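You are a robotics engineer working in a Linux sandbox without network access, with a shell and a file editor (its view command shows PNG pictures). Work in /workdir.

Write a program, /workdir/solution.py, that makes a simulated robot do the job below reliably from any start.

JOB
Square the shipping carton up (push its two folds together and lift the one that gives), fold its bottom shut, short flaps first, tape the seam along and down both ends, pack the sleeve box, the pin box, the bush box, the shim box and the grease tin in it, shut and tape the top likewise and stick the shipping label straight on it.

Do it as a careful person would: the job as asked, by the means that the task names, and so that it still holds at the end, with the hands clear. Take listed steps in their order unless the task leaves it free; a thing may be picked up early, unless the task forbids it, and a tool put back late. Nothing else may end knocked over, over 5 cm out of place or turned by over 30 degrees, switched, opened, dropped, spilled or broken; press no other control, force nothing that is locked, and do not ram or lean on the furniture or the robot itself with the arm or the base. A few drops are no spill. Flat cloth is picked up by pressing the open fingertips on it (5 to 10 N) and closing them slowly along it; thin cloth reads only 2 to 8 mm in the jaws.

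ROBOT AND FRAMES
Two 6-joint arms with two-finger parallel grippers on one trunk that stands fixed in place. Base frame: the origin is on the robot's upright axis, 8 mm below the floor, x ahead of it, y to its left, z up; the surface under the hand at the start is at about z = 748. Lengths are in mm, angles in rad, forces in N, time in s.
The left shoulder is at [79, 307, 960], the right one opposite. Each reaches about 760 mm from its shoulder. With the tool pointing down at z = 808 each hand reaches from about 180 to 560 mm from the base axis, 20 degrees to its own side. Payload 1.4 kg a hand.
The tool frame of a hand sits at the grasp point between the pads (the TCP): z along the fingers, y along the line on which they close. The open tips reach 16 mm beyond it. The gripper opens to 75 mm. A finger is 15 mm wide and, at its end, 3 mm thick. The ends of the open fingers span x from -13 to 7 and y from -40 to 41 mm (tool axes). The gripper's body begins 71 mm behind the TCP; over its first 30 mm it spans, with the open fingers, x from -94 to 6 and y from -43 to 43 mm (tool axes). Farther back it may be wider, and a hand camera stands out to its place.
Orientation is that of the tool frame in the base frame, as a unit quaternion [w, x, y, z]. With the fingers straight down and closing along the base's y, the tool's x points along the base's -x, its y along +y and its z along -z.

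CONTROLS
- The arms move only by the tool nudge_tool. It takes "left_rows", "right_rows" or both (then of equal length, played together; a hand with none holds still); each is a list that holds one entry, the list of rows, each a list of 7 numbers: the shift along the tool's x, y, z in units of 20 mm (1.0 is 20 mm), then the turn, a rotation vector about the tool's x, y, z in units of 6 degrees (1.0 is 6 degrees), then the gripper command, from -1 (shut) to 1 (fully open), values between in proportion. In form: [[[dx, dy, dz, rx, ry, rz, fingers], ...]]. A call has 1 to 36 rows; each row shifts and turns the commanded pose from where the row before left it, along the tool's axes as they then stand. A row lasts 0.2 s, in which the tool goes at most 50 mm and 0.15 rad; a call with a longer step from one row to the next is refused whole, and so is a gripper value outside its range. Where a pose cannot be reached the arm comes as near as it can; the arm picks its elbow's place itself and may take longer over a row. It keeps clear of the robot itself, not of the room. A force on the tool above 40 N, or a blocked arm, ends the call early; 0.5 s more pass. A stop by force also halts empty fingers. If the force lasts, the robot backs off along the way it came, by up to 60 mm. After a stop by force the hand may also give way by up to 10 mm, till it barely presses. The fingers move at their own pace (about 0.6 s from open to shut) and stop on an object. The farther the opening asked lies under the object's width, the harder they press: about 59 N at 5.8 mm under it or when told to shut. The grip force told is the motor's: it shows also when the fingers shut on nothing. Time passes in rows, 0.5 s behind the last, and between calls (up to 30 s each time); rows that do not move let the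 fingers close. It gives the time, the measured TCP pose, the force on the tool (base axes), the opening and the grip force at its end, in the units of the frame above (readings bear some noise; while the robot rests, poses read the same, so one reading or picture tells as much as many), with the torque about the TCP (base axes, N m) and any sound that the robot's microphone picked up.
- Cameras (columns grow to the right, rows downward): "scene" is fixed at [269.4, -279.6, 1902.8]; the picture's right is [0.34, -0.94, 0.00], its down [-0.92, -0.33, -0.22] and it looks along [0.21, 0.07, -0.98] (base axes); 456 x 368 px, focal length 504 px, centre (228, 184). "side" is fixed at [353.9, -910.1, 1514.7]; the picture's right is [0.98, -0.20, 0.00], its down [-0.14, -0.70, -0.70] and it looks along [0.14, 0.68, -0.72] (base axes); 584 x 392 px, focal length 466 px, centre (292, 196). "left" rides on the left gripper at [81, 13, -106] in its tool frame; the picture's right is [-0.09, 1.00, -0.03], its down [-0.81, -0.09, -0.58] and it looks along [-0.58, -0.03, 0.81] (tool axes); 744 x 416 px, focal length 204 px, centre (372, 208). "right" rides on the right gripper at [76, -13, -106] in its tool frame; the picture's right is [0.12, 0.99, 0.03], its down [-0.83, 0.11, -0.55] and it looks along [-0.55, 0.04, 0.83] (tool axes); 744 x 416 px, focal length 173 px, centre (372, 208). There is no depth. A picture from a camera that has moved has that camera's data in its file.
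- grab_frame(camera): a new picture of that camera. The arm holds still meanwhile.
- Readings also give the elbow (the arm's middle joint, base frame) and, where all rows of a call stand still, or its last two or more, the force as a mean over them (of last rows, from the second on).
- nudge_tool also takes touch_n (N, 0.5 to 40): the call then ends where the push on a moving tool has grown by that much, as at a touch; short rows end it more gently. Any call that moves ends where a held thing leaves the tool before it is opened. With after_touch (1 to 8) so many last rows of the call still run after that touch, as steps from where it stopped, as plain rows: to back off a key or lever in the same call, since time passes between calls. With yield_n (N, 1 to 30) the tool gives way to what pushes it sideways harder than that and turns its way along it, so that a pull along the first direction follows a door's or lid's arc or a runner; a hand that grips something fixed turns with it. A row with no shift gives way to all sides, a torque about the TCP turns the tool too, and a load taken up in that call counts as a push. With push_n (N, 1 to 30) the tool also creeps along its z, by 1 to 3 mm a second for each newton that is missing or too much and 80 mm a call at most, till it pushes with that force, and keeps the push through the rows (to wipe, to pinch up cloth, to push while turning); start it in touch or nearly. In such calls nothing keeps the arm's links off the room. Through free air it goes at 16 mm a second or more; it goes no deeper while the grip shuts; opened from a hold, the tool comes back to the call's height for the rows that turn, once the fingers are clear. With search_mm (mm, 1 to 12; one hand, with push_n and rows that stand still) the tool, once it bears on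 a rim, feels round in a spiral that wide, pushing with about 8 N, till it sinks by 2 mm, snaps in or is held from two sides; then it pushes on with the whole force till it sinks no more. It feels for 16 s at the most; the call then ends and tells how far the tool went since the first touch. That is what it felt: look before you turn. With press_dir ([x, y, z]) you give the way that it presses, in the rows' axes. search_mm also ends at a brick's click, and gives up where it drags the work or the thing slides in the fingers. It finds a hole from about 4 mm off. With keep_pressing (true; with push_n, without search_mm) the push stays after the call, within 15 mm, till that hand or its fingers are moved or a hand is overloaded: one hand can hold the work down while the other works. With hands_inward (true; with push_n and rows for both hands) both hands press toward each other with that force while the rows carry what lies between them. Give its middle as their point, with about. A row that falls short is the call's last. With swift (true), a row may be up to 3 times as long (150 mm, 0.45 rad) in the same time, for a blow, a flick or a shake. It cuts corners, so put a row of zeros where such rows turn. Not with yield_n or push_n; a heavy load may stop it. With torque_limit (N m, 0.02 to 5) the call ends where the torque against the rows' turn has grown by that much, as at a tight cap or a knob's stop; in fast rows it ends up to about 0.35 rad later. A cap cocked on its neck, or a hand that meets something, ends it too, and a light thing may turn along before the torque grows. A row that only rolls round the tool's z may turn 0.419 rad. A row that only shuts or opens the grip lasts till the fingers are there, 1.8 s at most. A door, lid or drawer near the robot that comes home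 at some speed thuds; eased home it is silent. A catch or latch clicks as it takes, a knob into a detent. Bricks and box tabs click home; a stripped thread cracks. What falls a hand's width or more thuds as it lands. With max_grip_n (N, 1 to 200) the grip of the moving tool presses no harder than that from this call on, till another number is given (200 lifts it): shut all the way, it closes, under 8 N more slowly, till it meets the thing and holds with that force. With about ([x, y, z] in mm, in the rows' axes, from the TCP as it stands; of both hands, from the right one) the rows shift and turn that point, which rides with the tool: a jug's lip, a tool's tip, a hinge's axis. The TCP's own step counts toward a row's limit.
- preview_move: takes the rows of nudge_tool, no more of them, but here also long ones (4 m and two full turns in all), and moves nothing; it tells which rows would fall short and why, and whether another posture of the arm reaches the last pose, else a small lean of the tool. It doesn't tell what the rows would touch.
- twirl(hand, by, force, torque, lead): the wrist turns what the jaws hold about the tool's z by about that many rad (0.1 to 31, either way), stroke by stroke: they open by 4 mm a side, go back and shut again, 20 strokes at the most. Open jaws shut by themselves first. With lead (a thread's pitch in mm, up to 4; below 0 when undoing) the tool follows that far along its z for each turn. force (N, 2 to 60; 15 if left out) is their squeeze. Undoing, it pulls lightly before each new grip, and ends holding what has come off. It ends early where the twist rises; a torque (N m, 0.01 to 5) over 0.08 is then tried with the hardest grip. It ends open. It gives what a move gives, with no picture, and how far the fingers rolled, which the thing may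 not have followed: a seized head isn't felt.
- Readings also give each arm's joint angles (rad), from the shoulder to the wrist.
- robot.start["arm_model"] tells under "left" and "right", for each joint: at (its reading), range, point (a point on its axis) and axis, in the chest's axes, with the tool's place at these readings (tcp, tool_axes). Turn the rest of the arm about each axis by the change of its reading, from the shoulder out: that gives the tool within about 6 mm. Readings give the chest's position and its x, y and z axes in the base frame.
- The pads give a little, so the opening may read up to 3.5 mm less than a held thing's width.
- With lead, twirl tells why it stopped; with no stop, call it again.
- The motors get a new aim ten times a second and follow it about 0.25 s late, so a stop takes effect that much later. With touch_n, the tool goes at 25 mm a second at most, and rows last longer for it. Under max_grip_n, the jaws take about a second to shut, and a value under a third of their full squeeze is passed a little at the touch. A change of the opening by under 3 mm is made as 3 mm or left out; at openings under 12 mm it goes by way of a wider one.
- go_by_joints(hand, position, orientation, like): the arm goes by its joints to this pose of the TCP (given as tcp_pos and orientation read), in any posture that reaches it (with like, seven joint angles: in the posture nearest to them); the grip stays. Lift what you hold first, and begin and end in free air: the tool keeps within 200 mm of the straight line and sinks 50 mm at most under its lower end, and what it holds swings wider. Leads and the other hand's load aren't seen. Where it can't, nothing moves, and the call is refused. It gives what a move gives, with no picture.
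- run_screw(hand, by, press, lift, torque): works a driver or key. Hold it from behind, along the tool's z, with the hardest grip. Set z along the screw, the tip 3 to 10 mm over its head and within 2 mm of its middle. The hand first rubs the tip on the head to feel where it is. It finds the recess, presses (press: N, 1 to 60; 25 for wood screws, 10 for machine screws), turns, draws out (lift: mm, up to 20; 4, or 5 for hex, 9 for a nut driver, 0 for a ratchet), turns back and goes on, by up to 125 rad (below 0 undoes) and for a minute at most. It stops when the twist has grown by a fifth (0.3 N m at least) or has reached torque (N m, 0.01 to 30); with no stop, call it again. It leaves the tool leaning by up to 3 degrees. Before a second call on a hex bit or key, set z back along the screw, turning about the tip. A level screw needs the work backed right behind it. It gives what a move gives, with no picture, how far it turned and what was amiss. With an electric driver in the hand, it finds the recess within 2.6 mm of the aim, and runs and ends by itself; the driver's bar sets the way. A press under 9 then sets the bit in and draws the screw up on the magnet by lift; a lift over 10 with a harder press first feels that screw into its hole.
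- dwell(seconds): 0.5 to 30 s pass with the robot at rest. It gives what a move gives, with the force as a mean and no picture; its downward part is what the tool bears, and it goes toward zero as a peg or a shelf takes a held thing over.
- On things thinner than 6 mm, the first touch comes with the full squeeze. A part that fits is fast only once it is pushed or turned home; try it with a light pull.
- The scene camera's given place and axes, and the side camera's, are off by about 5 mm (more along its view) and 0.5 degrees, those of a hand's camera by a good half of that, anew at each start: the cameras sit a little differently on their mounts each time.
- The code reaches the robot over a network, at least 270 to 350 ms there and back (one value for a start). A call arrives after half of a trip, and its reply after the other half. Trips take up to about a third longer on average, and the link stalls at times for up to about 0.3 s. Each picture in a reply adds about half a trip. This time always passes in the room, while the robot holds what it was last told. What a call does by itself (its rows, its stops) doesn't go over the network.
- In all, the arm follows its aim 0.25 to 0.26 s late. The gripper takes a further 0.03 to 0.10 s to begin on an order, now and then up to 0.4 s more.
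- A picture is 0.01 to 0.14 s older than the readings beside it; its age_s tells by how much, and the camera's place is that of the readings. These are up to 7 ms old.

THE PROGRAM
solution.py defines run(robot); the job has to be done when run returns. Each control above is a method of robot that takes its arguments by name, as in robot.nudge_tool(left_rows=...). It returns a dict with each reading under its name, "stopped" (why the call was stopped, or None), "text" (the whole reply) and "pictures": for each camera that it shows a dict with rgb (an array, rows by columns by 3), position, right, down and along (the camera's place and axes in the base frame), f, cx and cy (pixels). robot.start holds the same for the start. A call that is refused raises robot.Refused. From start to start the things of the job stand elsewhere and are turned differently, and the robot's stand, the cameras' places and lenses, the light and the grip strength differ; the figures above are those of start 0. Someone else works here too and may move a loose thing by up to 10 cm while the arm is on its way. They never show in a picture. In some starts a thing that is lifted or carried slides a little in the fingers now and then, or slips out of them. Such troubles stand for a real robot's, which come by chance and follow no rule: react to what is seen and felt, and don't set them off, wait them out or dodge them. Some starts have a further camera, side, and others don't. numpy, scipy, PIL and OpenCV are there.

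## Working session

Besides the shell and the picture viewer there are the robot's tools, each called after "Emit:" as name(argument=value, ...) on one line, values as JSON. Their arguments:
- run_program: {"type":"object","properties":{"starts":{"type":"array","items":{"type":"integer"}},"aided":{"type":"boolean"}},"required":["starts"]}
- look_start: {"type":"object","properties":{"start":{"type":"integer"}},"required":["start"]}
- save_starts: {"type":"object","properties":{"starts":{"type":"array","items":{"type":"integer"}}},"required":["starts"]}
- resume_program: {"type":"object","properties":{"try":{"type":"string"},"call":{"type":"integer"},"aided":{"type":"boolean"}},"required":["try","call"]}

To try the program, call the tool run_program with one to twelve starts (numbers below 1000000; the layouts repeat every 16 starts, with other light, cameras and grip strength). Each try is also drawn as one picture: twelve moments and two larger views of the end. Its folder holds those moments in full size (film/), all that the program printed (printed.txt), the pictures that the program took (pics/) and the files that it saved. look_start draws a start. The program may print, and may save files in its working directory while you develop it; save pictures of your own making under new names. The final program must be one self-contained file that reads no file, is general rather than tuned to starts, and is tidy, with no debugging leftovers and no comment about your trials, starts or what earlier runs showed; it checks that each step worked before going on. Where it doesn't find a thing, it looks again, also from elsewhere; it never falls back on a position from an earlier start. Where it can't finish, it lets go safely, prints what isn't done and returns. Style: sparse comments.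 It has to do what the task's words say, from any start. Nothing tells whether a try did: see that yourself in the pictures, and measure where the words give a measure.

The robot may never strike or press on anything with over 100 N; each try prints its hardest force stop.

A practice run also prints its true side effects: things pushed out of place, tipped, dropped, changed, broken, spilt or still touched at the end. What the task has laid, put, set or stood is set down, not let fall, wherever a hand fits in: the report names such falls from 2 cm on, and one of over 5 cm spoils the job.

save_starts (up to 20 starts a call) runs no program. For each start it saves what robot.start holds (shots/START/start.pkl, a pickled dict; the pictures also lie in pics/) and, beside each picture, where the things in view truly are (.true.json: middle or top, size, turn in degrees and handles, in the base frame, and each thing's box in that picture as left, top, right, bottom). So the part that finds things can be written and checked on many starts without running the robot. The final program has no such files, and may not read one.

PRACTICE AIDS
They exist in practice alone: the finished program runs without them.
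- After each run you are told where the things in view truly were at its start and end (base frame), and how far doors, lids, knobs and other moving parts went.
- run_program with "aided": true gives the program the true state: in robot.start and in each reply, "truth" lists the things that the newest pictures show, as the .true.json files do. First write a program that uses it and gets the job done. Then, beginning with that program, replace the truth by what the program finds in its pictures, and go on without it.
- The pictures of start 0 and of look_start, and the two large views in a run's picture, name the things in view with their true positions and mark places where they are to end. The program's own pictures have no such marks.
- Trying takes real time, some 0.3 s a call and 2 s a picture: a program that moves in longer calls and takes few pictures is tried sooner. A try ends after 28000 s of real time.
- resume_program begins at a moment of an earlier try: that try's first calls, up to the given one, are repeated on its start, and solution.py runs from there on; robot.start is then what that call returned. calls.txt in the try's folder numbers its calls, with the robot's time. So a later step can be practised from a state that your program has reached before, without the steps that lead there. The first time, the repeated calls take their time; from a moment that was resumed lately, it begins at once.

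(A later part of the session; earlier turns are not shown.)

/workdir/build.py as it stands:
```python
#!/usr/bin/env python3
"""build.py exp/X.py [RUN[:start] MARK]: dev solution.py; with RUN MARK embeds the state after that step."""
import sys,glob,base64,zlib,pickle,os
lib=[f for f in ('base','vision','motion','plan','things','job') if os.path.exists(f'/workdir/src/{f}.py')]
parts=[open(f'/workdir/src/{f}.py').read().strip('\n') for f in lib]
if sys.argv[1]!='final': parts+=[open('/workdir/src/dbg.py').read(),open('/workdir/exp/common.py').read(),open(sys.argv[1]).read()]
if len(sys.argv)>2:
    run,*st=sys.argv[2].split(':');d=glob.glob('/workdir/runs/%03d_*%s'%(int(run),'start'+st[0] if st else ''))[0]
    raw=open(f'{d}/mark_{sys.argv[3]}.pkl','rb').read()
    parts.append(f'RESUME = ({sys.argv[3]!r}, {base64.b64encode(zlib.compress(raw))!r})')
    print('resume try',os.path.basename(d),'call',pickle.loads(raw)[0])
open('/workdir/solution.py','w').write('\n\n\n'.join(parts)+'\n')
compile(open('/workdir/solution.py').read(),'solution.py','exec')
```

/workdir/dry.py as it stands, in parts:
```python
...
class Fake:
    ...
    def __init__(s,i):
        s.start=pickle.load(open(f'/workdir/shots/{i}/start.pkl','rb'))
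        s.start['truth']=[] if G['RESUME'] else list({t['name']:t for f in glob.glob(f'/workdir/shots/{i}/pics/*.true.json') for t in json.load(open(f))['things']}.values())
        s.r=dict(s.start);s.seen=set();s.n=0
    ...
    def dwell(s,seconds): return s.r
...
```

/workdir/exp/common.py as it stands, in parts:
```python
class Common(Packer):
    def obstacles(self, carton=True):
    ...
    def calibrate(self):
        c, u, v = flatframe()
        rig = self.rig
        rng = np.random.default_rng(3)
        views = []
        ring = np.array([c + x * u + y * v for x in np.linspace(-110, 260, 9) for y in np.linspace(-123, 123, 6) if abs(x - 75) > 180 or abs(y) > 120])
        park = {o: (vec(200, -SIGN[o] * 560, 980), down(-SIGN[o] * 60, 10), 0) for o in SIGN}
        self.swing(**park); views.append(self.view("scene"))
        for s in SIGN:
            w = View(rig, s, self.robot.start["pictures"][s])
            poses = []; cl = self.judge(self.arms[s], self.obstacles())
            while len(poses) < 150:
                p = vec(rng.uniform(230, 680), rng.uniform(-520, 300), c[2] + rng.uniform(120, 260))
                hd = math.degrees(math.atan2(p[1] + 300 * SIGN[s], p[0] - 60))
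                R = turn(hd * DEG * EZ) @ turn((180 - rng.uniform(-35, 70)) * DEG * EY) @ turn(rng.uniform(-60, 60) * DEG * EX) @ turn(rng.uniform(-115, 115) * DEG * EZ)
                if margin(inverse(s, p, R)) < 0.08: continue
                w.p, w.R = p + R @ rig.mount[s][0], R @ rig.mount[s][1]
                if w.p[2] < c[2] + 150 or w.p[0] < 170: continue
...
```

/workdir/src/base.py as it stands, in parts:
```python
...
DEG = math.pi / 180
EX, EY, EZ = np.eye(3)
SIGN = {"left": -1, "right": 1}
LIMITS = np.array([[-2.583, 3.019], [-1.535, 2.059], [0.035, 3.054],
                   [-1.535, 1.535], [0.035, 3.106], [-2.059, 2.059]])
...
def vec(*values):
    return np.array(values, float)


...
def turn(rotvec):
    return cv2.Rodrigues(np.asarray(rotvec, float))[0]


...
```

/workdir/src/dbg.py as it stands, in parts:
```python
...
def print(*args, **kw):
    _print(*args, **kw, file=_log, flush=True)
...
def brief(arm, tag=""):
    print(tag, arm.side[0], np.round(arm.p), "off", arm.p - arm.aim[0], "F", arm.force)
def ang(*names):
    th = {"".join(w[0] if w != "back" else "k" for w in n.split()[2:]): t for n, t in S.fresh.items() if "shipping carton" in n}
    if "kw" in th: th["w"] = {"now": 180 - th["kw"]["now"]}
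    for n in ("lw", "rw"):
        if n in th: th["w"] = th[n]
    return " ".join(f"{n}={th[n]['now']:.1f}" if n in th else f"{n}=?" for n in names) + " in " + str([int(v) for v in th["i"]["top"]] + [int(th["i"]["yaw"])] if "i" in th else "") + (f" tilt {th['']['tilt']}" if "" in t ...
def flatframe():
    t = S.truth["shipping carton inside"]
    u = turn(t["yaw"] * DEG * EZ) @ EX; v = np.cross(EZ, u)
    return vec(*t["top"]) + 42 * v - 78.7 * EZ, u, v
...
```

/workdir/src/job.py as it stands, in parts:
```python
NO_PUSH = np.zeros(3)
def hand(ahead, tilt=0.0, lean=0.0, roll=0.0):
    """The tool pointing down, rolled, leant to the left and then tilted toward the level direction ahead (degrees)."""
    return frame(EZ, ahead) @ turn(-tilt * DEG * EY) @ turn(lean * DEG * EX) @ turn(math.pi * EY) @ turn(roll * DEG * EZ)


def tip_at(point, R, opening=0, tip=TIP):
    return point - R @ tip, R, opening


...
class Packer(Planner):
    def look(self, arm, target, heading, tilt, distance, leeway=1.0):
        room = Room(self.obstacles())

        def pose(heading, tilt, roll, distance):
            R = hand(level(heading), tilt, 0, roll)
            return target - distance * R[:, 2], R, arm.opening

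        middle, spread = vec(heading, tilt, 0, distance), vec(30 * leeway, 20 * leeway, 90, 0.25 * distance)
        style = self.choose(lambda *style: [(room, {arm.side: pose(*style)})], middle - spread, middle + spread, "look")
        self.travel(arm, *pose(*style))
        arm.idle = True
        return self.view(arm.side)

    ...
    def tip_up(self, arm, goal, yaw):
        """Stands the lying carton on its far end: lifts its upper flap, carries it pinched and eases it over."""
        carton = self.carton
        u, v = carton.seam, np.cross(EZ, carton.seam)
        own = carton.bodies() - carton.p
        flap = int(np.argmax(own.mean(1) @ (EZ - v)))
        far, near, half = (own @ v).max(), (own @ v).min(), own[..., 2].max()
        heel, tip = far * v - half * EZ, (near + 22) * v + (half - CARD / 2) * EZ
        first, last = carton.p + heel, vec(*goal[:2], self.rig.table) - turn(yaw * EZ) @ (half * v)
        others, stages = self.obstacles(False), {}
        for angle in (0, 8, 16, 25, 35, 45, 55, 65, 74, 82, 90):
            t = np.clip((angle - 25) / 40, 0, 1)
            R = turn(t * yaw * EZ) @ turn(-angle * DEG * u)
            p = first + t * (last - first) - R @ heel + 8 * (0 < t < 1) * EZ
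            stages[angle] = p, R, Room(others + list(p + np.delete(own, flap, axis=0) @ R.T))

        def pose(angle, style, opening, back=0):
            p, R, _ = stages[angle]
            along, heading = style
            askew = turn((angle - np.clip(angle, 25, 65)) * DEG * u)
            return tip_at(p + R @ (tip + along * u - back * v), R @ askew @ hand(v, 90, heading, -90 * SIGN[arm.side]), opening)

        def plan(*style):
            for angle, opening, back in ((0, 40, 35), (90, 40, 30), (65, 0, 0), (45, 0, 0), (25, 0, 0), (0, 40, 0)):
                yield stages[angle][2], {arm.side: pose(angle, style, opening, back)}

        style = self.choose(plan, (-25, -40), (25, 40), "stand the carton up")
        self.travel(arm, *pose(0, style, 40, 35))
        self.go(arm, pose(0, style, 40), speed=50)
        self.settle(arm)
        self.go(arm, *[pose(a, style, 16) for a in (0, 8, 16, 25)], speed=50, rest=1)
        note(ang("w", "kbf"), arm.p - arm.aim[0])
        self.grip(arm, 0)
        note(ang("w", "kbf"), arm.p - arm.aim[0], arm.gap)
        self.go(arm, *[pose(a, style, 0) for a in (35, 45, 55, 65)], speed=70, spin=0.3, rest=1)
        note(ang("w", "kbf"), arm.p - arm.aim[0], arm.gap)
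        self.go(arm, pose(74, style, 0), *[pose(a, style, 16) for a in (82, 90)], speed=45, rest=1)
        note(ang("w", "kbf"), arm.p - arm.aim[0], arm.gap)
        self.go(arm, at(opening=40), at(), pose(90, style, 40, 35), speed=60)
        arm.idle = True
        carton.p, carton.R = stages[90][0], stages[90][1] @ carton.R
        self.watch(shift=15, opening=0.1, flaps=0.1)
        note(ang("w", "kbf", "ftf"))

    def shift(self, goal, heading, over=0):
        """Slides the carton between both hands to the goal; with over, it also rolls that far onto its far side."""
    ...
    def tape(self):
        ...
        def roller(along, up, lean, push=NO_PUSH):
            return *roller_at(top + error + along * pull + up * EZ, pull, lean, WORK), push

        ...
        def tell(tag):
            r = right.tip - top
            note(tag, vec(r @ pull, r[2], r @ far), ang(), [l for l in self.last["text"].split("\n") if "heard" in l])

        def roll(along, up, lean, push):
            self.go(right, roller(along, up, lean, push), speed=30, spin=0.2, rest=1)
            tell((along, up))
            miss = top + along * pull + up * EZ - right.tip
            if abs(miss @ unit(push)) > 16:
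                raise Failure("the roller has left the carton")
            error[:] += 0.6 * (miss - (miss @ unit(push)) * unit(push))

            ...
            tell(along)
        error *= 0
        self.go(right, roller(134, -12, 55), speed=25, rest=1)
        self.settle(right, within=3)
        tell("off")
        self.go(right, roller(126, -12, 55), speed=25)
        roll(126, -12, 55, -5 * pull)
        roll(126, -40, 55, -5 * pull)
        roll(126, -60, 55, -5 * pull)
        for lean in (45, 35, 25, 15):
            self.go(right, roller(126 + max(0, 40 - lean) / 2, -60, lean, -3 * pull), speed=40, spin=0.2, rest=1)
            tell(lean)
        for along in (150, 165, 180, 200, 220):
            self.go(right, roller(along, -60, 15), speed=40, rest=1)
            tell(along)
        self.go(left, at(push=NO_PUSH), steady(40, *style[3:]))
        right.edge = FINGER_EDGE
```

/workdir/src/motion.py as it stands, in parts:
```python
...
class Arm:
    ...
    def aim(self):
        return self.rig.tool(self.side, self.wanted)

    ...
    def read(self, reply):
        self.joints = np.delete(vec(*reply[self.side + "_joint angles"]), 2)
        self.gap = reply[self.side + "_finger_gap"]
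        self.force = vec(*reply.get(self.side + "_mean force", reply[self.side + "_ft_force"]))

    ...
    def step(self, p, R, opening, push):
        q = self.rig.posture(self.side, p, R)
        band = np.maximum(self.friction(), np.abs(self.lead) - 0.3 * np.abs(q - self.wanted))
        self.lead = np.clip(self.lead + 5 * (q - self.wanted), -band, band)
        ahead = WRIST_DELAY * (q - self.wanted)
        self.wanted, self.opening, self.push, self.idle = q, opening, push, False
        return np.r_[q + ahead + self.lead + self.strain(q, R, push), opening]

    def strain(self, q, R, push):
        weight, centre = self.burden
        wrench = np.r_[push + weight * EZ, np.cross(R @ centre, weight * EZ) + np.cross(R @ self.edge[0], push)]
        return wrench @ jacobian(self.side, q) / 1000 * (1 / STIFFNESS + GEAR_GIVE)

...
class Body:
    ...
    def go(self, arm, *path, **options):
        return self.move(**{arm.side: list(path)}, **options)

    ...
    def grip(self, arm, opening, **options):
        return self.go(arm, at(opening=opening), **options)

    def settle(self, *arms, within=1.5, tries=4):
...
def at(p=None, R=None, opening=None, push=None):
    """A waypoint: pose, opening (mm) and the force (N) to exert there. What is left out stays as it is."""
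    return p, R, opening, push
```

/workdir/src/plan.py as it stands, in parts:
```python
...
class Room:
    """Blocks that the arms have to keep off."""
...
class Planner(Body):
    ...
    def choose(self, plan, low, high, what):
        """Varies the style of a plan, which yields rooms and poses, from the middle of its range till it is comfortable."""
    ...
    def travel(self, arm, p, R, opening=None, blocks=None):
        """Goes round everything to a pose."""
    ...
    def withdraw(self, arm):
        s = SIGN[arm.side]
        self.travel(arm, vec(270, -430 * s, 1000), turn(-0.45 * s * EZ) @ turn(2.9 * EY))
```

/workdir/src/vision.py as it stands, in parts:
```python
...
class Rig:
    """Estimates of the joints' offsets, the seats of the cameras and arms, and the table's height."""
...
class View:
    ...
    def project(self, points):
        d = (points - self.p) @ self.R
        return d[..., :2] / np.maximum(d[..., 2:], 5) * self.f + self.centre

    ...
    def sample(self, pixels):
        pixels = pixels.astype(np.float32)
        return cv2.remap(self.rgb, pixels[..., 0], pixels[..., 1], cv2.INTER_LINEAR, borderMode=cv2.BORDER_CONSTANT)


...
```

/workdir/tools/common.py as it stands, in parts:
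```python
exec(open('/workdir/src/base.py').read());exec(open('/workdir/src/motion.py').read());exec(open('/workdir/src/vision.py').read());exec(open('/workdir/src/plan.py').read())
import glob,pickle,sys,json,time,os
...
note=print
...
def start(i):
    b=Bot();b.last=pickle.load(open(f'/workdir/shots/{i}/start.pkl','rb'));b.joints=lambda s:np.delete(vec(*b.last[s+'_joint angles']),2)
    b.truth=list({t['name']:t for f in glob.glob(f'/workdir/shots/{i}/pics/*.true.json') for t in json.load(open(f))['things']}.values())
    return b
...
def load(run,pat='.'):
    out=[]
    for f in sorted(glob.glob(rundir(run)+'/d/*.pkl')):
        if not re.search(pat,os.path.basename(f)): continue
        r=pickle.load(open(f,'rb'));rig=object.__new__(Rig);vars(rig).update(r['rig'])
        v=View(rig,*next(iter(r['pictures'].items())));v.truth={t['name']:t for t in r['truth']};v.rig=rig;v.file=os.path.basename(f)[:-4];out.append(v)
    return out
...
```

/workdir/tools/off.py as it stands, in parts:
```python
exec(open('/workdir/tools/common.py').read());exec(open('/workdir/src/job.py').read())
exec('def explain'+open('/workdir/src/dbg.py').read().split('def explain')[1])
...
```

```bash
cd /workdir && ./lg | cut -c1-170 | grep -v ^look; ./mont.py last . 1 1.3
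```

```text
tape the seam [ 32.1  -1.7  45.3  50.   46.7 -42.2  68.  -40. ] 1.0 131 
on [-118.6  -61.9   -0.4]  in [476, -195, 914, -51] tilt 90 []
(-126, -10) [-118.   -10.4   -1.8]  in [476, -195, 914, -51] tilt 90 ['heard: rip']
over [-76.9  19.    1.2]  in [476, -195, 914, -51] tilt 90 ['heard: rip']
top [-80.3  15.4   2.8]  in [476, -195, 914, -51] tilt 90 ['heard: rip']
(-80, 12) [-76.4  15.   -2.2]  in [476, -195, 914, -51] tilt 90 []
(-45, 12) [-53.   15.3   0.7]  in [476, -195, 914, -51] tilt 90 ['heard: rip']
(0, 12) [-2.2 14.9 -1.8]  in [476, -195, 914, -51] tilt 90 ['heard: rip, rip, rip']
(50, 12) [49.9 13.3 -3. ]  in [476, -195, 914, -51] tilt 90 ['heard: rip, rip, rip']
(88, 12) [88.5 12.9 -0.8]  in [476, -195, 914, -51] tilt 90 ['heard: rip, rip']
105 [104.2  13.6  -1.4]  in [476, -196, 914, -51] tilt 90 ['heard: rip']
112 [125.5   3.6   3.8]  in [476, -196, 914, -51] tilt 90 []
119 [132.8  -6.6   0.9]  in [476, -196, 914, -51] tilt 90 []
126 [133.9  -1.7  -0.7]  in [476, -196, 914, -51] tilt 90 []
off [140.  -14.4   2.5]  in [476, -196, 914, -51] tilt 90 []
(126, -12) [123.2 -10.5  -0.8]  in [476, -196, 914, -51] tilt 90 ['heard: rip']
(126, -40) [122.9 -36.7   0.3]  in [476, -196, 914, -51] tilt 90 ['heard: rip']
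(126, -60) [123.8 -58.5   0.8]  in [476, -196, 914, -51] tilt 90 []
45 [122.8 -63.1  -2.2]  in [476, -196, 914, -51] tilt 90 []
35 [125.5 -54.6   4.2]  in [476, -196, 914, -51] tilt 90 []
25 [130.1 -44.9  14.3]  in [476, -196, 914, -51] tilt 90 []
15 [132.9 -37.6  23.1]  in [476, -196, 914, -51] tilt 90 []
150 [152.6 -51.    8.8]  in [476, -196, 914, -51] tilt 90 []
165 [167.2 -58.1   4.6]  in [476, -196, 914, -51] tilt 90 []
180 [183.3 -61.6   2.7]  in [476, -196, 914, -51] tilt 90 []
200 [203.3 -65.    0.5]  in [476, -196, 914, -51] tilt 90 []
220 [221.5 -64.7   1.3]  in [476, -196, 914, -51] tilt 90 ['heard: snap']
== tape call 236 t 592
[[437.0, -564.0, 777.0], [462.0, -472.0, 777.0], 0][] [ 439.  -559.   749.4]
== back call 244 t 609
== inspect call 248 t 617
/workdir/runs/065_start6 2
```

View /workdir/v/m.png

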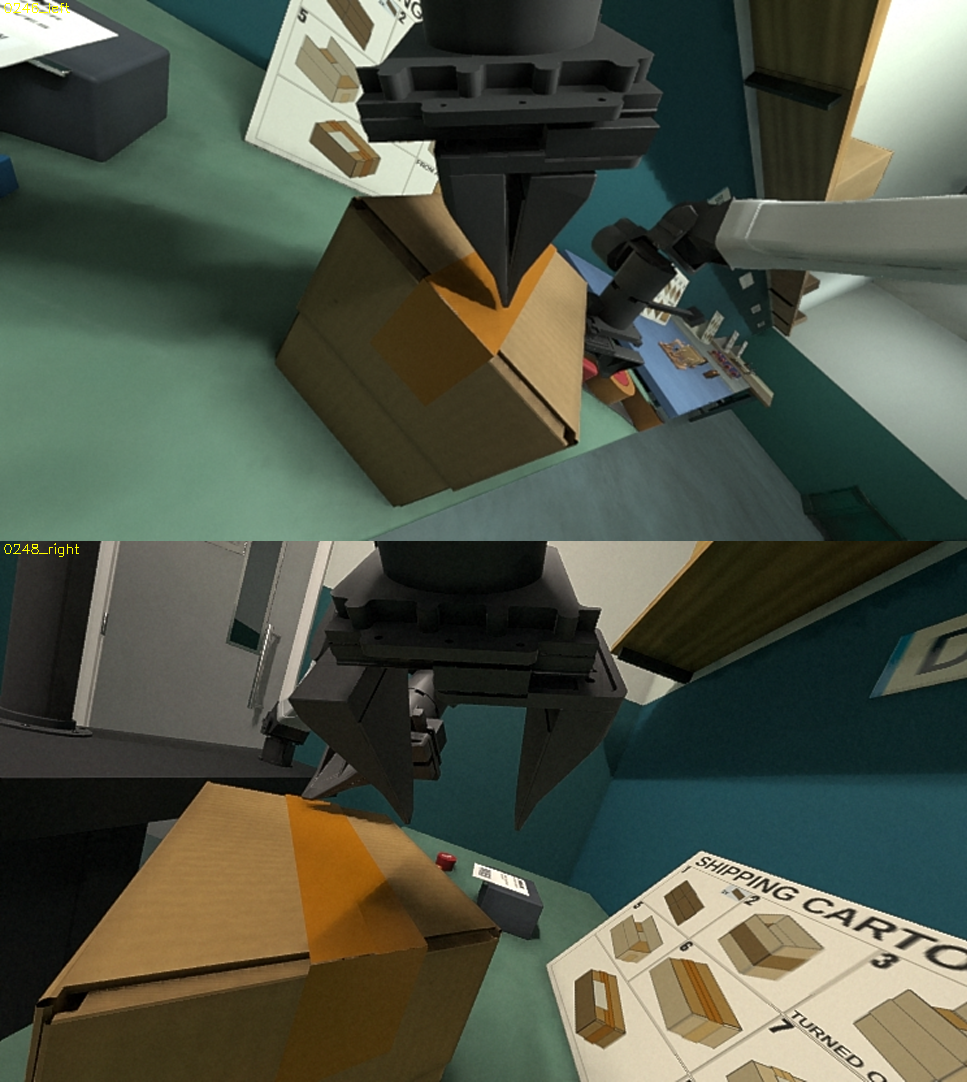

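```bash
cd /workdir && python3 - <<'E'
s=open('src/job.py').read()
a=s.index("        others, stages = self.obstacles(False), {}");b=s.index("        arm.idle = True\n        carton.p, carton.R = stages[90]")
s=s[:a]+'''        others, stages = self.obstacles(False), {}
        for angle in (0, 8, 16, 25, 35, 45, 48, 49, 50, 51, 52, 55, 65, 74, 82, 90):
            t = np.clip((angle - 48) / 4, 0, 1)
            R = turn(t * yaw * EZ) @ turn(-angle * DEG * u)
            p = first + t * (last - first) - R @ heel + 25 * (45 < angle < 55) * EZ
            stages[angle] = p, R, Room(others + list(p + np.delete(own, flap, axis=0) @ R.T))

        def pose(angle, style, opening, back=0):
            p, R, _ = stages[angle]
            along, heading = style
            askew = turn((angle - np.clip(angle, 25, 65)) * DEG * u)
            return tip_at(p + R @ (tip + along * u - back * v), R @ askew @ hand(v, 90, heading, -90 * SIGN[arm.side]), opening)

        def plan(*style):
            for angle, opening, back in ((0, 40, 35), (90, 40, 30), (65, 0, 0), (52, 0, 0), (48, 0, 0), (25, 0, 0), (0, 40, 0)):
                yield stages[angle][2], {arm.side: pose(angle, style, opening, back)}

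        style = self.choose(plan, (-25, -40), (25, 40), "stand the carton up")
        self.travel(arm, *pose(0, style, 40, 35))
        self.go(arm, pose(0, style, 40), speed=50)
        self.settle(arm)
        self.go(arm, *[pose(a, style, 16) for a in (0, 8, 16, 25)], speed=50, rest=1)
        self.grip(arm, 0)
        note(ang("w"), arm.p - arm.aim[0], arm.gap)
        self.go(arm, at(push=EZ), *[pose(a, style, 0) for a in (35, 45)], at(push=1.7 * EZ),
                *[pose(a, style, 0) for a in (48, 49, 50, 51, 52)], speed=70, spin=0.3, rest=1)
        self.settle(arm, within=4)
        note(ang("w"), arm.p - arm.aim[0], arm.gap)
        self.go(arm, (*pose(55, style, 0), NO_PUSH), pose(65, style, 0), pose(74, style, 0),
                *[pose(a, style, 16) for a in (82, 90)], speed=45, spin=0.3, rest=1)
        note(ang("w"), arm.p - arm.aim[0], arm.gap)
        self.go(arm, at(opening=40), at(), pose(90, style, 40, 35), speed=60)
'''+s[b:]
s=s.replace("""        for lean in (45, 35, 25, 15):
            self.go(right, roller(126 + max(0, 40 - lean) / 2, -60, lean, -3 * pull), speed=40, spin=0.2, rest=1)
            tell(lean)
        for along in (150, 165, 180, 200, 220):
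            self.go(right, roller(along, -60, 15), speed=40, rest=1)
            tell(along)
""","""        self.go(right, roller(135, -66, 45), roller(170, -60, 20), roller(240, -60, 10), speed=60, spin=0.3, rest=1)
        tell("cut")
""").replace("roll(126, -60, 55, -5 * pull)","roll(126, -66, 55, -5 * pull)")
open('src/job.py','w').write(s)
E
cat > exp/g5.py <<'E'
class Job(Common):
    def align(self):
        self.shift((450, -150), -3)
    def over(self):
        self.shift((480, -150), 0, 90)
    def stand(self):
        self.withdraw(self.left); self.tip_up(self.right, vec(460, -170, 0), 5 * DEG)
STEPS = ["back", "align", "over", "stand"]
E
./build.py exp/g5.py 65 back && ./dry.py 6 v | grep -v "^w=\|^look\|^track"
cat > tools/layouts.py <<'E'
exec(open('/workdir/tools/common.py').read())
import json,glob
ims=[]
for i in range(16):
    T={t['name']:t for f in glob.glob(f'/workdir/shots/{i}/pics/*.true.json') for t in json.load(open(f))['things']}
    st=pickle.load(open(f'/workdir/shots/{i}/start.pkl','rb'));rig=Rig(st);v=View(rig,'scene',st['pictures']['scene'])
    z=T['shipping carton inside']['top'][2]-78.7
    k=3.2;Y,X=np.meshgrid(np.arange(480,-760,-k),np.arange(850,120,-k))
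    im=np.ascontiguousarray(v.sample(v.project(np.dstack([X,Y,0*X+z]))).clip(0,255).astype(np.uint8)[...,::-1])
    px=lambda p:(int((480-p[1])/k),int((850-p[0])/k))
    cv2.circle(im,px((470,-220)),int(140/k),(0,255,255),1);cv2.putText(im,str(i),(3,15),0,.5,(0,255,255))
    ims.append(im)
cv2.imwrite('/workdir/v/m.png',np.vstack([np.hstack(ims[i:i+4]) for i in range(0,16,4)]))
E
python3 tools/layouts.py
```

```text
resume try 065_start6 call 244
dry 36 calls 104 s
move the carton [28.7 51.3 89.5 50.  33.3 30. ] 0.53 899 0.53 0r ball[-28, 6, -20]@[537, -302, 918] | 0.53 2r ball[-28, 6, -20]@[465, -288, 918] | 0.53 1r ball[-28, 6, -20]@[428, -271, 918]
== align call 260 t 32
move the carton [51.6 48.4 91.2 65.1 51.2 53.3] 0.88 899 
== over call 276 t 68
stand the carton up [0. 0.] 1.0 0 
== stand call 289 t 104

== stand call 289 t 104
```

View /workdir/v/m.png

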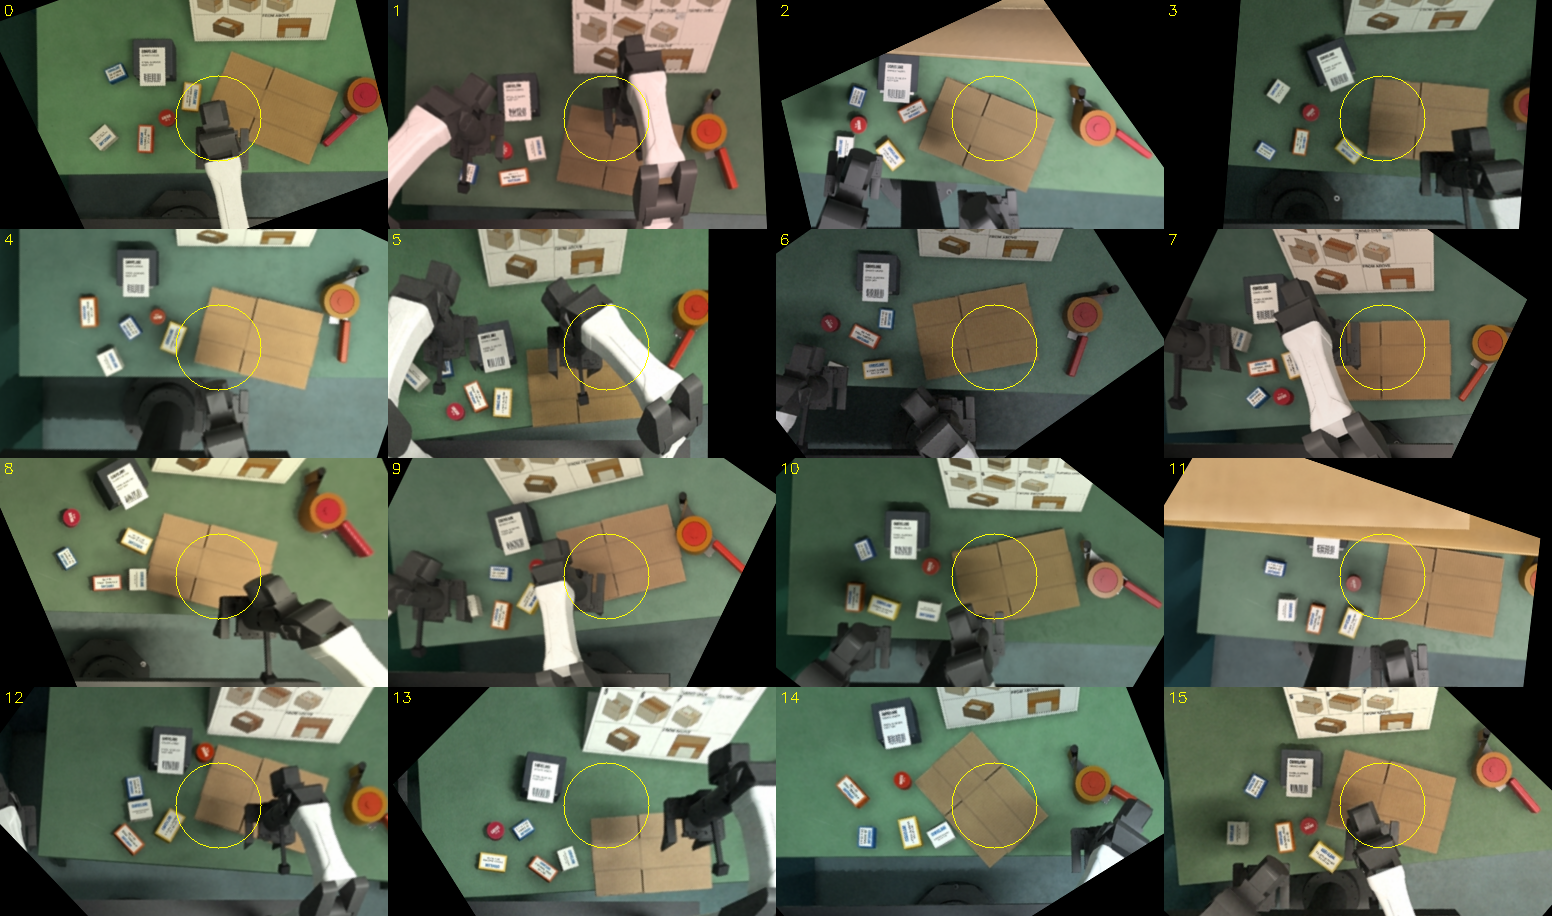

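Emit:
resume_program(try="065_start6", call=244, aided=true)

```text
start 6: the program ran to its end; ended at 690 s after 40 calls; force stops 0; side effects: none; picture: runs/066_start6/film.png
truly, at the start (base frame, mm): shipping carton middle [510.0, -92.0, 750.0], turned -80.0 degrees; sleeve box middle [406.0, 142.0, 762.0], turned -83.0 degrees; shipping carton inside top [469.0, -99.0, 826.0], turned -80.0 degrees; pin box middle [507.0, 183.0, 762.0], turned 64.0 degrees; bush box middle [390.0, 277.0, 764.0], turned 160.0 degrees; shim box middle [563.0, 117.0, 761.0], turned 174.0 degrees; grease tin middle [547.0, 291.0, 763.0], turned 33.0 degrees; shipping label middle [667.0, 138.0, 823.0], turned -92.0 degrees; shipping carton left bottom flap middle [423.0, -72.0, 756.0], turned to 0.0 degrees (shut 90.0, open 0.0); shipping carton front bottom flap middle [426.0, -107.0, 750.0], turned to 0.0 degrees (shut 90.0, open 0.0); shipping carton left wall middle [504.0, -57.0, 756.0], turned to 2.0 degrees (shut 90.0, open 0.0); shipping carton back bottom flap middle [453.0, -255.0, 759.0], turned to 0.0 degrees (shut 90.0, open 0.0); shipping carton right bottom flap middle [463.0, -289.0, 752.0], turned to -0.0 degrees (shut 90.0, open 0.0); shipping carton back wall middle [538.0, -239.0, 759.0], turned to 178.0 degrees (shut 90.0, open 0.0); shipping carton left top flap middle [585.0, -42.0, 756.0], turned to 0.0 degrees (shut 90.0, open 0.0); shipping carton front top flap middle [595.0, -76.0, 750.0], turned to 0.0 degrees (shut 90.0, open 0.0)
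truly, at the end (base frame, mm): shipping carton middle [419.0, -147.0, 903.0], turned -98.0 degrees; sleeve box middle [406.0, 142.0, 762.0], turned -83.0 degrees; shipping carton inside top [461.0, -153.0, 827.0], turned -98.0 degrees; pin box middle [507.0, 183.0, 762.0], turned 64.0 degrees; bush box middle [390.0, 277.0, 764.0], turned 160.0 degrees; shim box middle [562.0, 120.0, 761.0], turned 177.0 degrees; grease tin middle [547.0, 291.0, 763.0], turned 33.0 degrees; shipping label middle [667.0, 138.0, 823.0], turned -92.0 degrees; shipping carton front top flap middle [334.0, -135.0, 903.0], turned to 0.4 degrees (shut 90.0, open 0.0); shipping carton left top flap middle [353.0, -26.0, 826.0], turned to 1.2 degrees (shut 90.0, open 0.0); shipping carton left wall middle [435.0, -37.0, 826.0], turned to 89.6 degrees (shut 90.0, open 0.0); shipping carton right wall middle [404.0, -258.0, 826.0], turned to 89.6 degrees (shut 90.0, open 0.0); shipping carton right top flap middle [322.0, -247.0, 827.0], turned to 0.0 degrees (shut 90.0, open 0.0); shipping carton right bottom flap middle [453.0, -227.0, 826.0], turned to 90.0 degrees (shut 90.0, open 0.0); shipping carton front bottom flap middle [467.0, -154.0, 865.0], turned to 90.2 degrees (shut 90.0, open 0.0); shipping carton back bottom flap middle [467.0, -155.0, 788.0], turned to 90.3 degrees (shut 90.0, open 0.0)
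truly, parts that move: shipping carton left bottom flap turns from 90 (shut) to 0 (open) degrees: 0 at the start, 0 to 91.1 on the way, 90 at the end; shipping carton front bottom flap turns from 90 (shut) to 0 (open) degrees: 0 at the start, 0 to 90.3 on the way, 90.2 at the end; shipping carton left wall turns from 90 (shut) to 0 (open) degrees: 2 at the start, 2 to 89.6 on the way, 89.6 at the end; shipping carton back bottom flap turns from 90 (shut) to 0 (open) degrees: 0 at the start, 0 to 90.4 on the way, 90.3 at the end; shipping carton right bottom flap turns from 90 (shut) to 0 (open) degrees: -0 at the start, -0 to 90.3 on the way, 90 at the end; shipping carton back wall turns from 90 (shut) to 0 (open) degrees: 178 at the start, 90.4 to 178 on the way, 90.5 at the end; shipping carton left top flap turns from 90 (shut) to 0 (open) degrees: 0 at the start, 0 to 1.3 on the way, 1.2 at the end; shipping carton front top flap turns from 90 (shut) to 0 (open) degrees: 0 at the start, 0 to 0.8 on the way, 0.4 at the end
```

```bash
cd /workdir && ./lg | cut -c1-170 | grep -v ^look; ./tx
```

```text
move the carton [28.7 51.3 89.5 50.  33.3 30. ] 0.53 899 0.53 0r ball[-28, 6, -20]@[537, -302, 918] | 0.53 2r ball[-28, 6, -20]@[465, -288, 918] | 0.53 1r ball[-28, 6, -2
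w=89.5 in [465, -192, 916, -53] tilt 90 [-6.7 -4.  -8.3] [-1.5  3.5  0.1]
w=89.5 in [460, -181, 918, -59] tilt 90 [ -9.9  -2.9 -10.7] [0.1 6.1 3.9]
w=89.5 in [455, -172, 919, -65] tilt 90 [-12.1  -3.6 -12.2] [0.5 6.2 6.2]
w=89.5 in [453, -164, 920, -73] tilt 90 [-10.2  -3.2 -10.6] [2.2 4.4 6.6]
w=89.5 in [448, -156, 919, -79] tilt 90 [-13.6  -2.9  -8.9] [2.7 3.8 6.3]
w=89.5 in [444, -147, 920, -86] tilt 90 [-14.2  -2.2  -9.1] [4.3 2.7 8.1]
track [ 443.  -150.4  873.9] [-7.  -0.4  6. ] [88.7 90.  90.  90.  90.   1.2  1.  -0.2  0.4] [1.9 1.8 0.3 0.3] 0.38
== align call 264 t 648
move the carton [52.  61.4 62.8 64.3 42.2 44.5] 1.0 46 
w=89.5 in [444, -134, 930, -84] tilt 91 [-12.3   3.  -18.5] [-3.5  8.4  3.9]
w=89.5 in [469, -139, 940, -86] tilt 106 [ -6.6   2.6 -10.7] [-2.2  7.1  5.2]
w=89.5 in  tilt 180 [ -9.9 -24.   16.7] [-14.4  37.8  10.8]
w=89.5 in  tilt 180 [ -9.1 -27.7  18.2] [-9.7 42.9 17.2]
w=89.5 in  tilt 180 [-11.1 -30.3  18.4] [-9.5 44.2 16. ]
w=89.5 in  tilt 180 [-14.6 -36.1  38. ] [-10.4  50.8  34.2]
track [ 486.  -157.9  828.4] [ 6.  -7.9 -8.3] [89.3 90.  90.  90.  90.   1.2  1.  -0.2  0.4] [4.5 4.1 1.2 2.8] 0.09
Traceback (most recent call last):
  File "solution.py", line 1200, in run
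    getattr(J, name)(); mark(name)
    ~~~~~~~~~~~~~~~~^^
  File "solution.py", line 1325, in over
    self.shift((480, -150), 0, 90)
    ~~~~~~~~~~^^^^^^^^^^^^^^^^^^^^
  File "solution.py", line 985, in shift
    self.watch(shift=15)
    ~~~~~~~~~~^^^^^^^^^^
  File "solution.py", line 839, in watch
    raise Failure("the carton is not where it should be")
<run_path>.Failure: the carton is not where it should be
```

```bash
cd /workdir && cat > exp/g6.py <<'E'
class Job(Common):
    def test(self):
        c, right = self.carton, self.right
        u = c.seam; v = np.cross(EZ, u)
        edge = c.p - 78.7 * v + 49 * EZ
        R = hand(v, 45, 0, -90)
        self.withdraw(self.left)
        self.travel(right, *tip_at(edge - 15 * R[:, 2], R, 50))
        self.go(right, tip_at(edge + 18 * R[:, 2], R, 50), speed=30); self.settle(right)
        self.go(right, at(opening=0), rest=6, max_grip_n=15)
        brief(right, f"gap {right.gap} {ang()}")
        self.go(right, at(right.aim[0] + 25 * EZ + 25 * v), speed=30, rest=2)
        brief(right, f"gap {right.gap} {ang()}")
        self.go(right, at(right.aim[0] + 30 * EZ), speed=30, rest=2)
        brief(right, f"gap {right.gap} {ang()}")
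        self.robot.dwell(seconds=3); print(ang())
        self.go(right, at(right.aim[0] - 30 * EZ), at(right.aim[0] - 55 * EZ - 25 * v), speed=30, rest=2)
        brief(right, f"gap {right.gap} {ang()}")
        self.go(right, at(opening=50), at(), tip_at(edge - 15 * R[:, 2], R, 50), speed=30)
        print(ang())
STEPS = ["back", "test"]
E
./build.py exp/g6.py 65 back && ./dry.py 6
```

```text
resume try 065_start6 call 244
REACH right -0.02 clear 149 [ 394. -258.  944.] [-0.01 -0.37  2.52  0.28  1.07 -2.08] travel:stop = self.swing(**{arm.side: [(*self.rig.tool(ar swing:return self.play({side: track + track[-1:] * (coun
REACH right -0.01 clear 150 [ 397. -255.  941.] [ 0.   -0.35  2.53  0.26  1.08 -2.07] test:self.go(right, tip_at(edge + 18 * R[:, 2], R, 50),
REACH right -0.01 clear 150 [ 397. -255.  941.] [ 0.   -0.35  2.53  0.26  1.08 -2.07] test:self.go(right, at(opening=50), at(), tip_at(edge -
dry 8 calls 25 s

== test call 253 t 25
```

Emit:
resume_program(try="065_start6", call=244, aided=true)

```text
start 6: the program ran to its end; ended at 619 s after 3 calls; force stops 0; side effects: none; picture: runs/067_start6/film.png
truly, at the start (base frame, mm): shipping carton middle [510.0, -92.0, 750.0], turned -80.0 degrees; sleeve box middle [406.0, 142.0, 762.0], turned -83.0 degrees; shipping carton inside top [469.0, -99.0, 826.0], turned -80.0 degrees; pin box middle [507.0, 183.0, 762.0], turned 64.0 degrees; bush box middle [390.0, 277.0, 764.0], turned 160.0 degrees; shim box middle [563.0, 117.0, 761.0], turned 174.0 degrees; grease tin middle [547.0, 291.0, 763.0], turned 33.0 degrees; shipping label middle [667.0, 138.0, 823.0], turned -92.0 degrees; shipping carton left bottom flap middle [423.0, -72.0, 756.0], turned to 0.0 degrees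 (shut 90.0, open 0.0); shipping carton front bottom flap middle [426.0, -107.0, 750.0], turned to 0.0 degrees (shut 90.0, open 0.0); shipping carton left wall middle [504.0, -57.0, 756.0], turned to 2.0 degrees (shut 90.0, open 0.0); shipping carton back bottom flap middle [453.0, -255.0, 759.0], turned to 0.0 degrees (shut 90.0, open 0.0); shipping carton right bottom flap middle [463.0, -289.0, 752.0], turned to -0.0 degrees (shut 90.0, open 0.0); shipping carton back wall middle [538.0, -239.0, 759.0], turned to 178.0 degrees (shut 90.0, open 0.0); shipping carton left top flap middle [585.0, -42.0, 756.0], turned to 0.0 degrees (shut 90.0, open 0.0); shipping carton front top flap middle [595.0, -76.0, 750.0], turned to 0.0 degrees (shut 90.0, open 0.0)
truly, at the end (base frame, mm): shipping carton middle [416.0, -244.0, 872.0], turned -51.0 degrees; sleeve box middle [406.0, 142.0, 762.0], turned -83.0 degrees; shipping carton inside top [475.0, -195.0, 914.0], turned -51.0 degrees; pin box middle [507.0, 183.0, 762.0], turned 64.0 degrees; bush box middle [390.0, 277.0, 764.0], turned 160.0 degrees; shim box middle [562.0, 120.0, 761.0], turned 177.0 degrees; grease tin middle [547.0, 291.0, 763.0], turned 33.0 degrees; shipping label middle [667.0, 138.0, 823.0], turned -92.0 degrees; shipping carton front bottom flap middle [445.0, -220.0, 920.0], turned to 90.2 degrees (shut 90.0, open 0.0); shipping carton right bottom flap middle [522.0, -253.0, 916.0], turned to 90.3 degrees (shut 90.0, open 0.0); shipping carton back bottom flap middle [506.0, -172.0, 920.0], turned to 90.3 degrees (shut 90.0, open 0.0); shipping carton left bottom flap middle [429.0, -139.0, 916.0], turned to 91.1 degrees (shut 90.0, open 0.0); shipping carton right wall middle [546.0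, -283.0, 872.0], turned to 89.5 degrees (shut 90.0, open 0.0); shipping carton front top flap middle [416.0, -243.0, 786.0], turned to 0.8 degrees (shut 90.0, open 0.0); shipping carton left wall middle [406.0, -109.0, 872.0], turned to 89.5 degrees (shut 90.0, open 0.0); shipping carton back wall middle [536.0, -148.0, 872.0], turned to 90.5 degrees (shut 90.0, open 0.0)
truly, parts that move: shipping carton left bottom flap turns from 90 (shut) to 0 (open) degrees: 0 at the start, 0 to 91.1 on the way, 91.1 at the end; shipping carton front bottom flap turns from 90 (shut) to 0 (open) degrees: 0 at the start, 0 to 90.2 on the way, 90.2 at the end; shipping carton left wall turns from 90 (shut) to 0 (open) degrees: 2 at the start, 2 to 89.5 on the way, 89.5 at the end; shipping carton back bottom flap turns from 90 (shut) to 0 (open) degrees: 0 at the start, 0 to 90.3 on the way, 90.3 at the end; shipping carton right bottom flap turns from 90 (shut) to 0 (open) degrees: -0 at the start, -0 to 90.3 on the way, 90.3 at the end; shipping carton back wall turns from 90 (shut) to 0 (open) degrees: 178 at the start, 90.5 to 178 on the way, 90.5 at the end; shipping carton left top flap turns from 90 (shut) to 0 (open) degrees: 0 at the start, 0 to 0 on the way, 0 at the end; shipping carton front top flap turns from 90 (shut) to 0 (open) degrees: 0 at the start, 0 to 0.8 on the way, 0.8 at the end
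```

```bash
cd /workdir && ./lg | cut -c1-170 | grep -v ^look; ./tx
```

```text
SHORT 246  row 17 (row 17: joint 6 at its end (1 is at the shoulder); short by 22.0 mm and 0.122 rad)
Traceback (most recent call last):
  File "solution.py", line 1200, in run
    getattr(J, name)(); mark(name)
    ~~~~~~~~~~~~~~~~^^
  File "solution.py", line 1328, in test
    self.travel(right, *tip_at(edge - 15 * R[:, 2], R, 50))
    ~~~~~~~~~~~^^^^^^^^^^^^^^^^^^^^^^^^^^^^^^^^^^^^^^^^^^^^
  File "solution.py", line 689, in travel
    raise Failure(f"the {arm.side} arm was stopped on its way")
<run_path>.Failure: the right arm was stopped on its way

246   right hand out of reach, approached as far as the arm can: row 17 (row 17: joint 6 at its end (1 is at the shoulder); short by 22.0 mm and 0.122 rad)   
```

```bash
cd /workdir && python3 - <<'E'
s=open('src/motion.py').read()
s=s.replace("return np.r_[q + ahead + self.lead + self.strain(q, R, push), opening]","return np.r_[np.clip(q + ahead + self.lead + self.strain(q, R, push), *(LIMITS + (0.02, -0.02)).T), opening]")
open('src/motion.py','w').write(s)
E
sed -i 's/hand(v, 45, 0, -90)/hand(v, 45, 0, 90)/' exp/g6.py; ./build.py exp/g6.py 65 back && ./dry.py 6
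```

```text
resume try 065_start6 call 244
dry 8 calls 27 s

== test call 253 t 27
```

Emit:
resume_program(try="065_start6", call=244, aided=true)

```text
start 6: the program ran to its end; ended at 644 s after 10 calls; force stops 0; side effects: none; picture: runs/068_start6/film.png
truly, at the start (base frame, mm): shipping carton middle [510.0, -92.0, 750.0], turned -80.0 degrees; sleeve box middle [406.0, 142.0, 762.0], turned -83.0 degrees; shipping carton inside top [469.0, -99.0, 826.0], turned -80.0 degrees; pin box middle [507.0, 183.0, 762.0], turned 64.0 degrees; bush box middle [390.0, 277.0, 764.0], turned 160.0 degrees; shim box middle [563.0, 117.0, 761.0], turned 174.0 degrees; grease tin middle [547.0, 291.0, 763.0], turned 33.0 degrees; shipping label middle [667.0, 138.0, 823.0], turned -92.0 degrees; shipping carton left bottom flap middle [423.0, -72.0, 756.0], turned to 0.0 degrees (shut 90.0, open 0.0); shipping carton front bottom flap middle [426.0, -107.0, 750.0], turned to 0.0 degrees (shut 90.0, open 0.0); shipping carton left wall middle [504.0, -57.0, 756.0], turned to 2.0 degrees (shut 90.0, open 0.0); shipping carton back bottom flap middle [453.0, -255.0, 759.0], turned to 0.0 degrees (shut 90.0, open 0.0); shipping carton right bottom flap middle [463.0, -289.0, 752.0], turned to -0.0 degrees (shut 90.0, open 0.0); shipping carton back wall middle [538.0, -239.0, 759.0], turned to 178.0 degrees (shut 90.0, open 0.0); shipping carton left top flap middle [585.0, -42.0, 756.0], turned to 0.0 degrees (shut 90.0, open 0.0); shipping carton front top flap middle [595.0, -76.0, 750.0], turned to 0.0 degrees (shut 90.0, open 0.0)
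truly, at the end (base frame, mm): shipping carton middle [437.0, -228.0, 872.0], turned -51.0 degrees; sleeve box middle [406.0, 142.0, 762.0], turned -83.0 degrees; shipping carton inside top [497.0, -179.0, 914.0], turned -51.0 degrees; pin box middle [507.0, 183.0, 762.0], turned 64.0 degrees; bush box middle [390.0, 277.0, 764.0], turned 160.0 degrees; shim box middle [562.0, 120.0, 761.0], turned 177.0 degrees; grease tin middle [547.0, 291.0, 763.0], turned 33.0 degrees; shipping label middle [667.0, 138.0, 823.0], turned -92.0 degrees; shipping carton front bottom flap middle [467.0, -203.0, 920.0], turned to 90.2 degrees (shut 90.0, open 0.0); shipping carton left bottom flap middle [451.0, -122.0, 916.0], turned to 91.0 degrees (shut 90.0, open 0.0); shipping carton right bottom flap middle [544.0, -237.0, 916.0], turned to 90.3 degrees (shut 90.0, open 0.0); shipping carton front top flap middle [437.0, -228.0, 786.0], turned to -0.1 degrees (shut 90.0, open 0.0); shipping carton back bottom flap middle [528.0, -156.0, 920.0], turned to 90.3 degrees (shut 90.0, open 0.0); shipping carton left wall middle [427.0, -93.0, 872.0], turned to 89.5 degrees (shut 90.0, open 0.0); shipping carton right wall middle [568.0, -266.0, 872.0], turned to 89.5 degrees (shut 90.0, open 0.0); shipping carton back wall middle [557.0, -131.0, 872.0], turned to 90.5 degrees (shut 90.0, open 0.0)
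truly, parts that move: shipping carton left bottom flap turns from 90 (shut) to 0 (open) degrees: 0 at the start, 0 to 91.1 on the way, 91 at the end; shipping carton front bottom flap turns from 90 (shut) to 0 (open) degrees: 0 at the start, 0 to 90.2 on the way, 90.2 at the end; shipping carton left wall turns from 90 (shut) to 0 (open) degrees: 2 at the start, 2 to 89.5 on the way, 89.5 at the end; shipping carton back bottom flap turns from 90 (shut) to 0 (open) degrees: 0 at the start, 0 to 90.3 on the way, 90.3 at the end; shipping carton right bottom flap turns from 90 (shut) to 0 (open) degrees: -0 at the start, -0 to 90.3 on the way, 90.3 at the end; shipping carton back wall turns from 90 (shut) to 0 (open) degrees: 178 at the start, 90.5 to 178 on the way, 90.5 at the end; shipping carton left top flap turns from 90 (shut) to 0 (open) degrees: 0 at the start, 0 to 0 on the way, 0 at the end; shipping carton front top flap turns from 90 (shut) to 0 (open) degrees: 0 at the start, -1.1 to 0.8 on the way, -0.1 at the end
```

```bash
cd /workdir && ./lg | cut -c1-170 | grep -v ^look; ./tx
```

```text
gap 0.0  in [495, -181, 914, -51] tilt 90 r [ 418. -245.  923.] off [2.8 0.9 2.1] F [-0.3 -0.3  1.9]
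gap 0.0  in [495, -181, 914, -51] tilt 90 r [ 433. -231.  944.] off [-1.2 -0.5 -1.7] F [-4.9  0.6 -1.7]
gap 0.0  in [495, -181, 914, -51] tilt 90 r [ 434. -231.  974.] off [-0.9 -0.7 -2.5] F [-0.2  0.4 -2.6]
 in [495, -181, 914, -51] tilt 90
gap 0.0  in [493, -182, 914, -51] tilt 90 r [ 414. -243.  924.] off [-0.8  3.   2.8] F [2.9 0.4 0.4]
 in [497, -179, 914, -51] tilt 90
== test call 254 t 644
```

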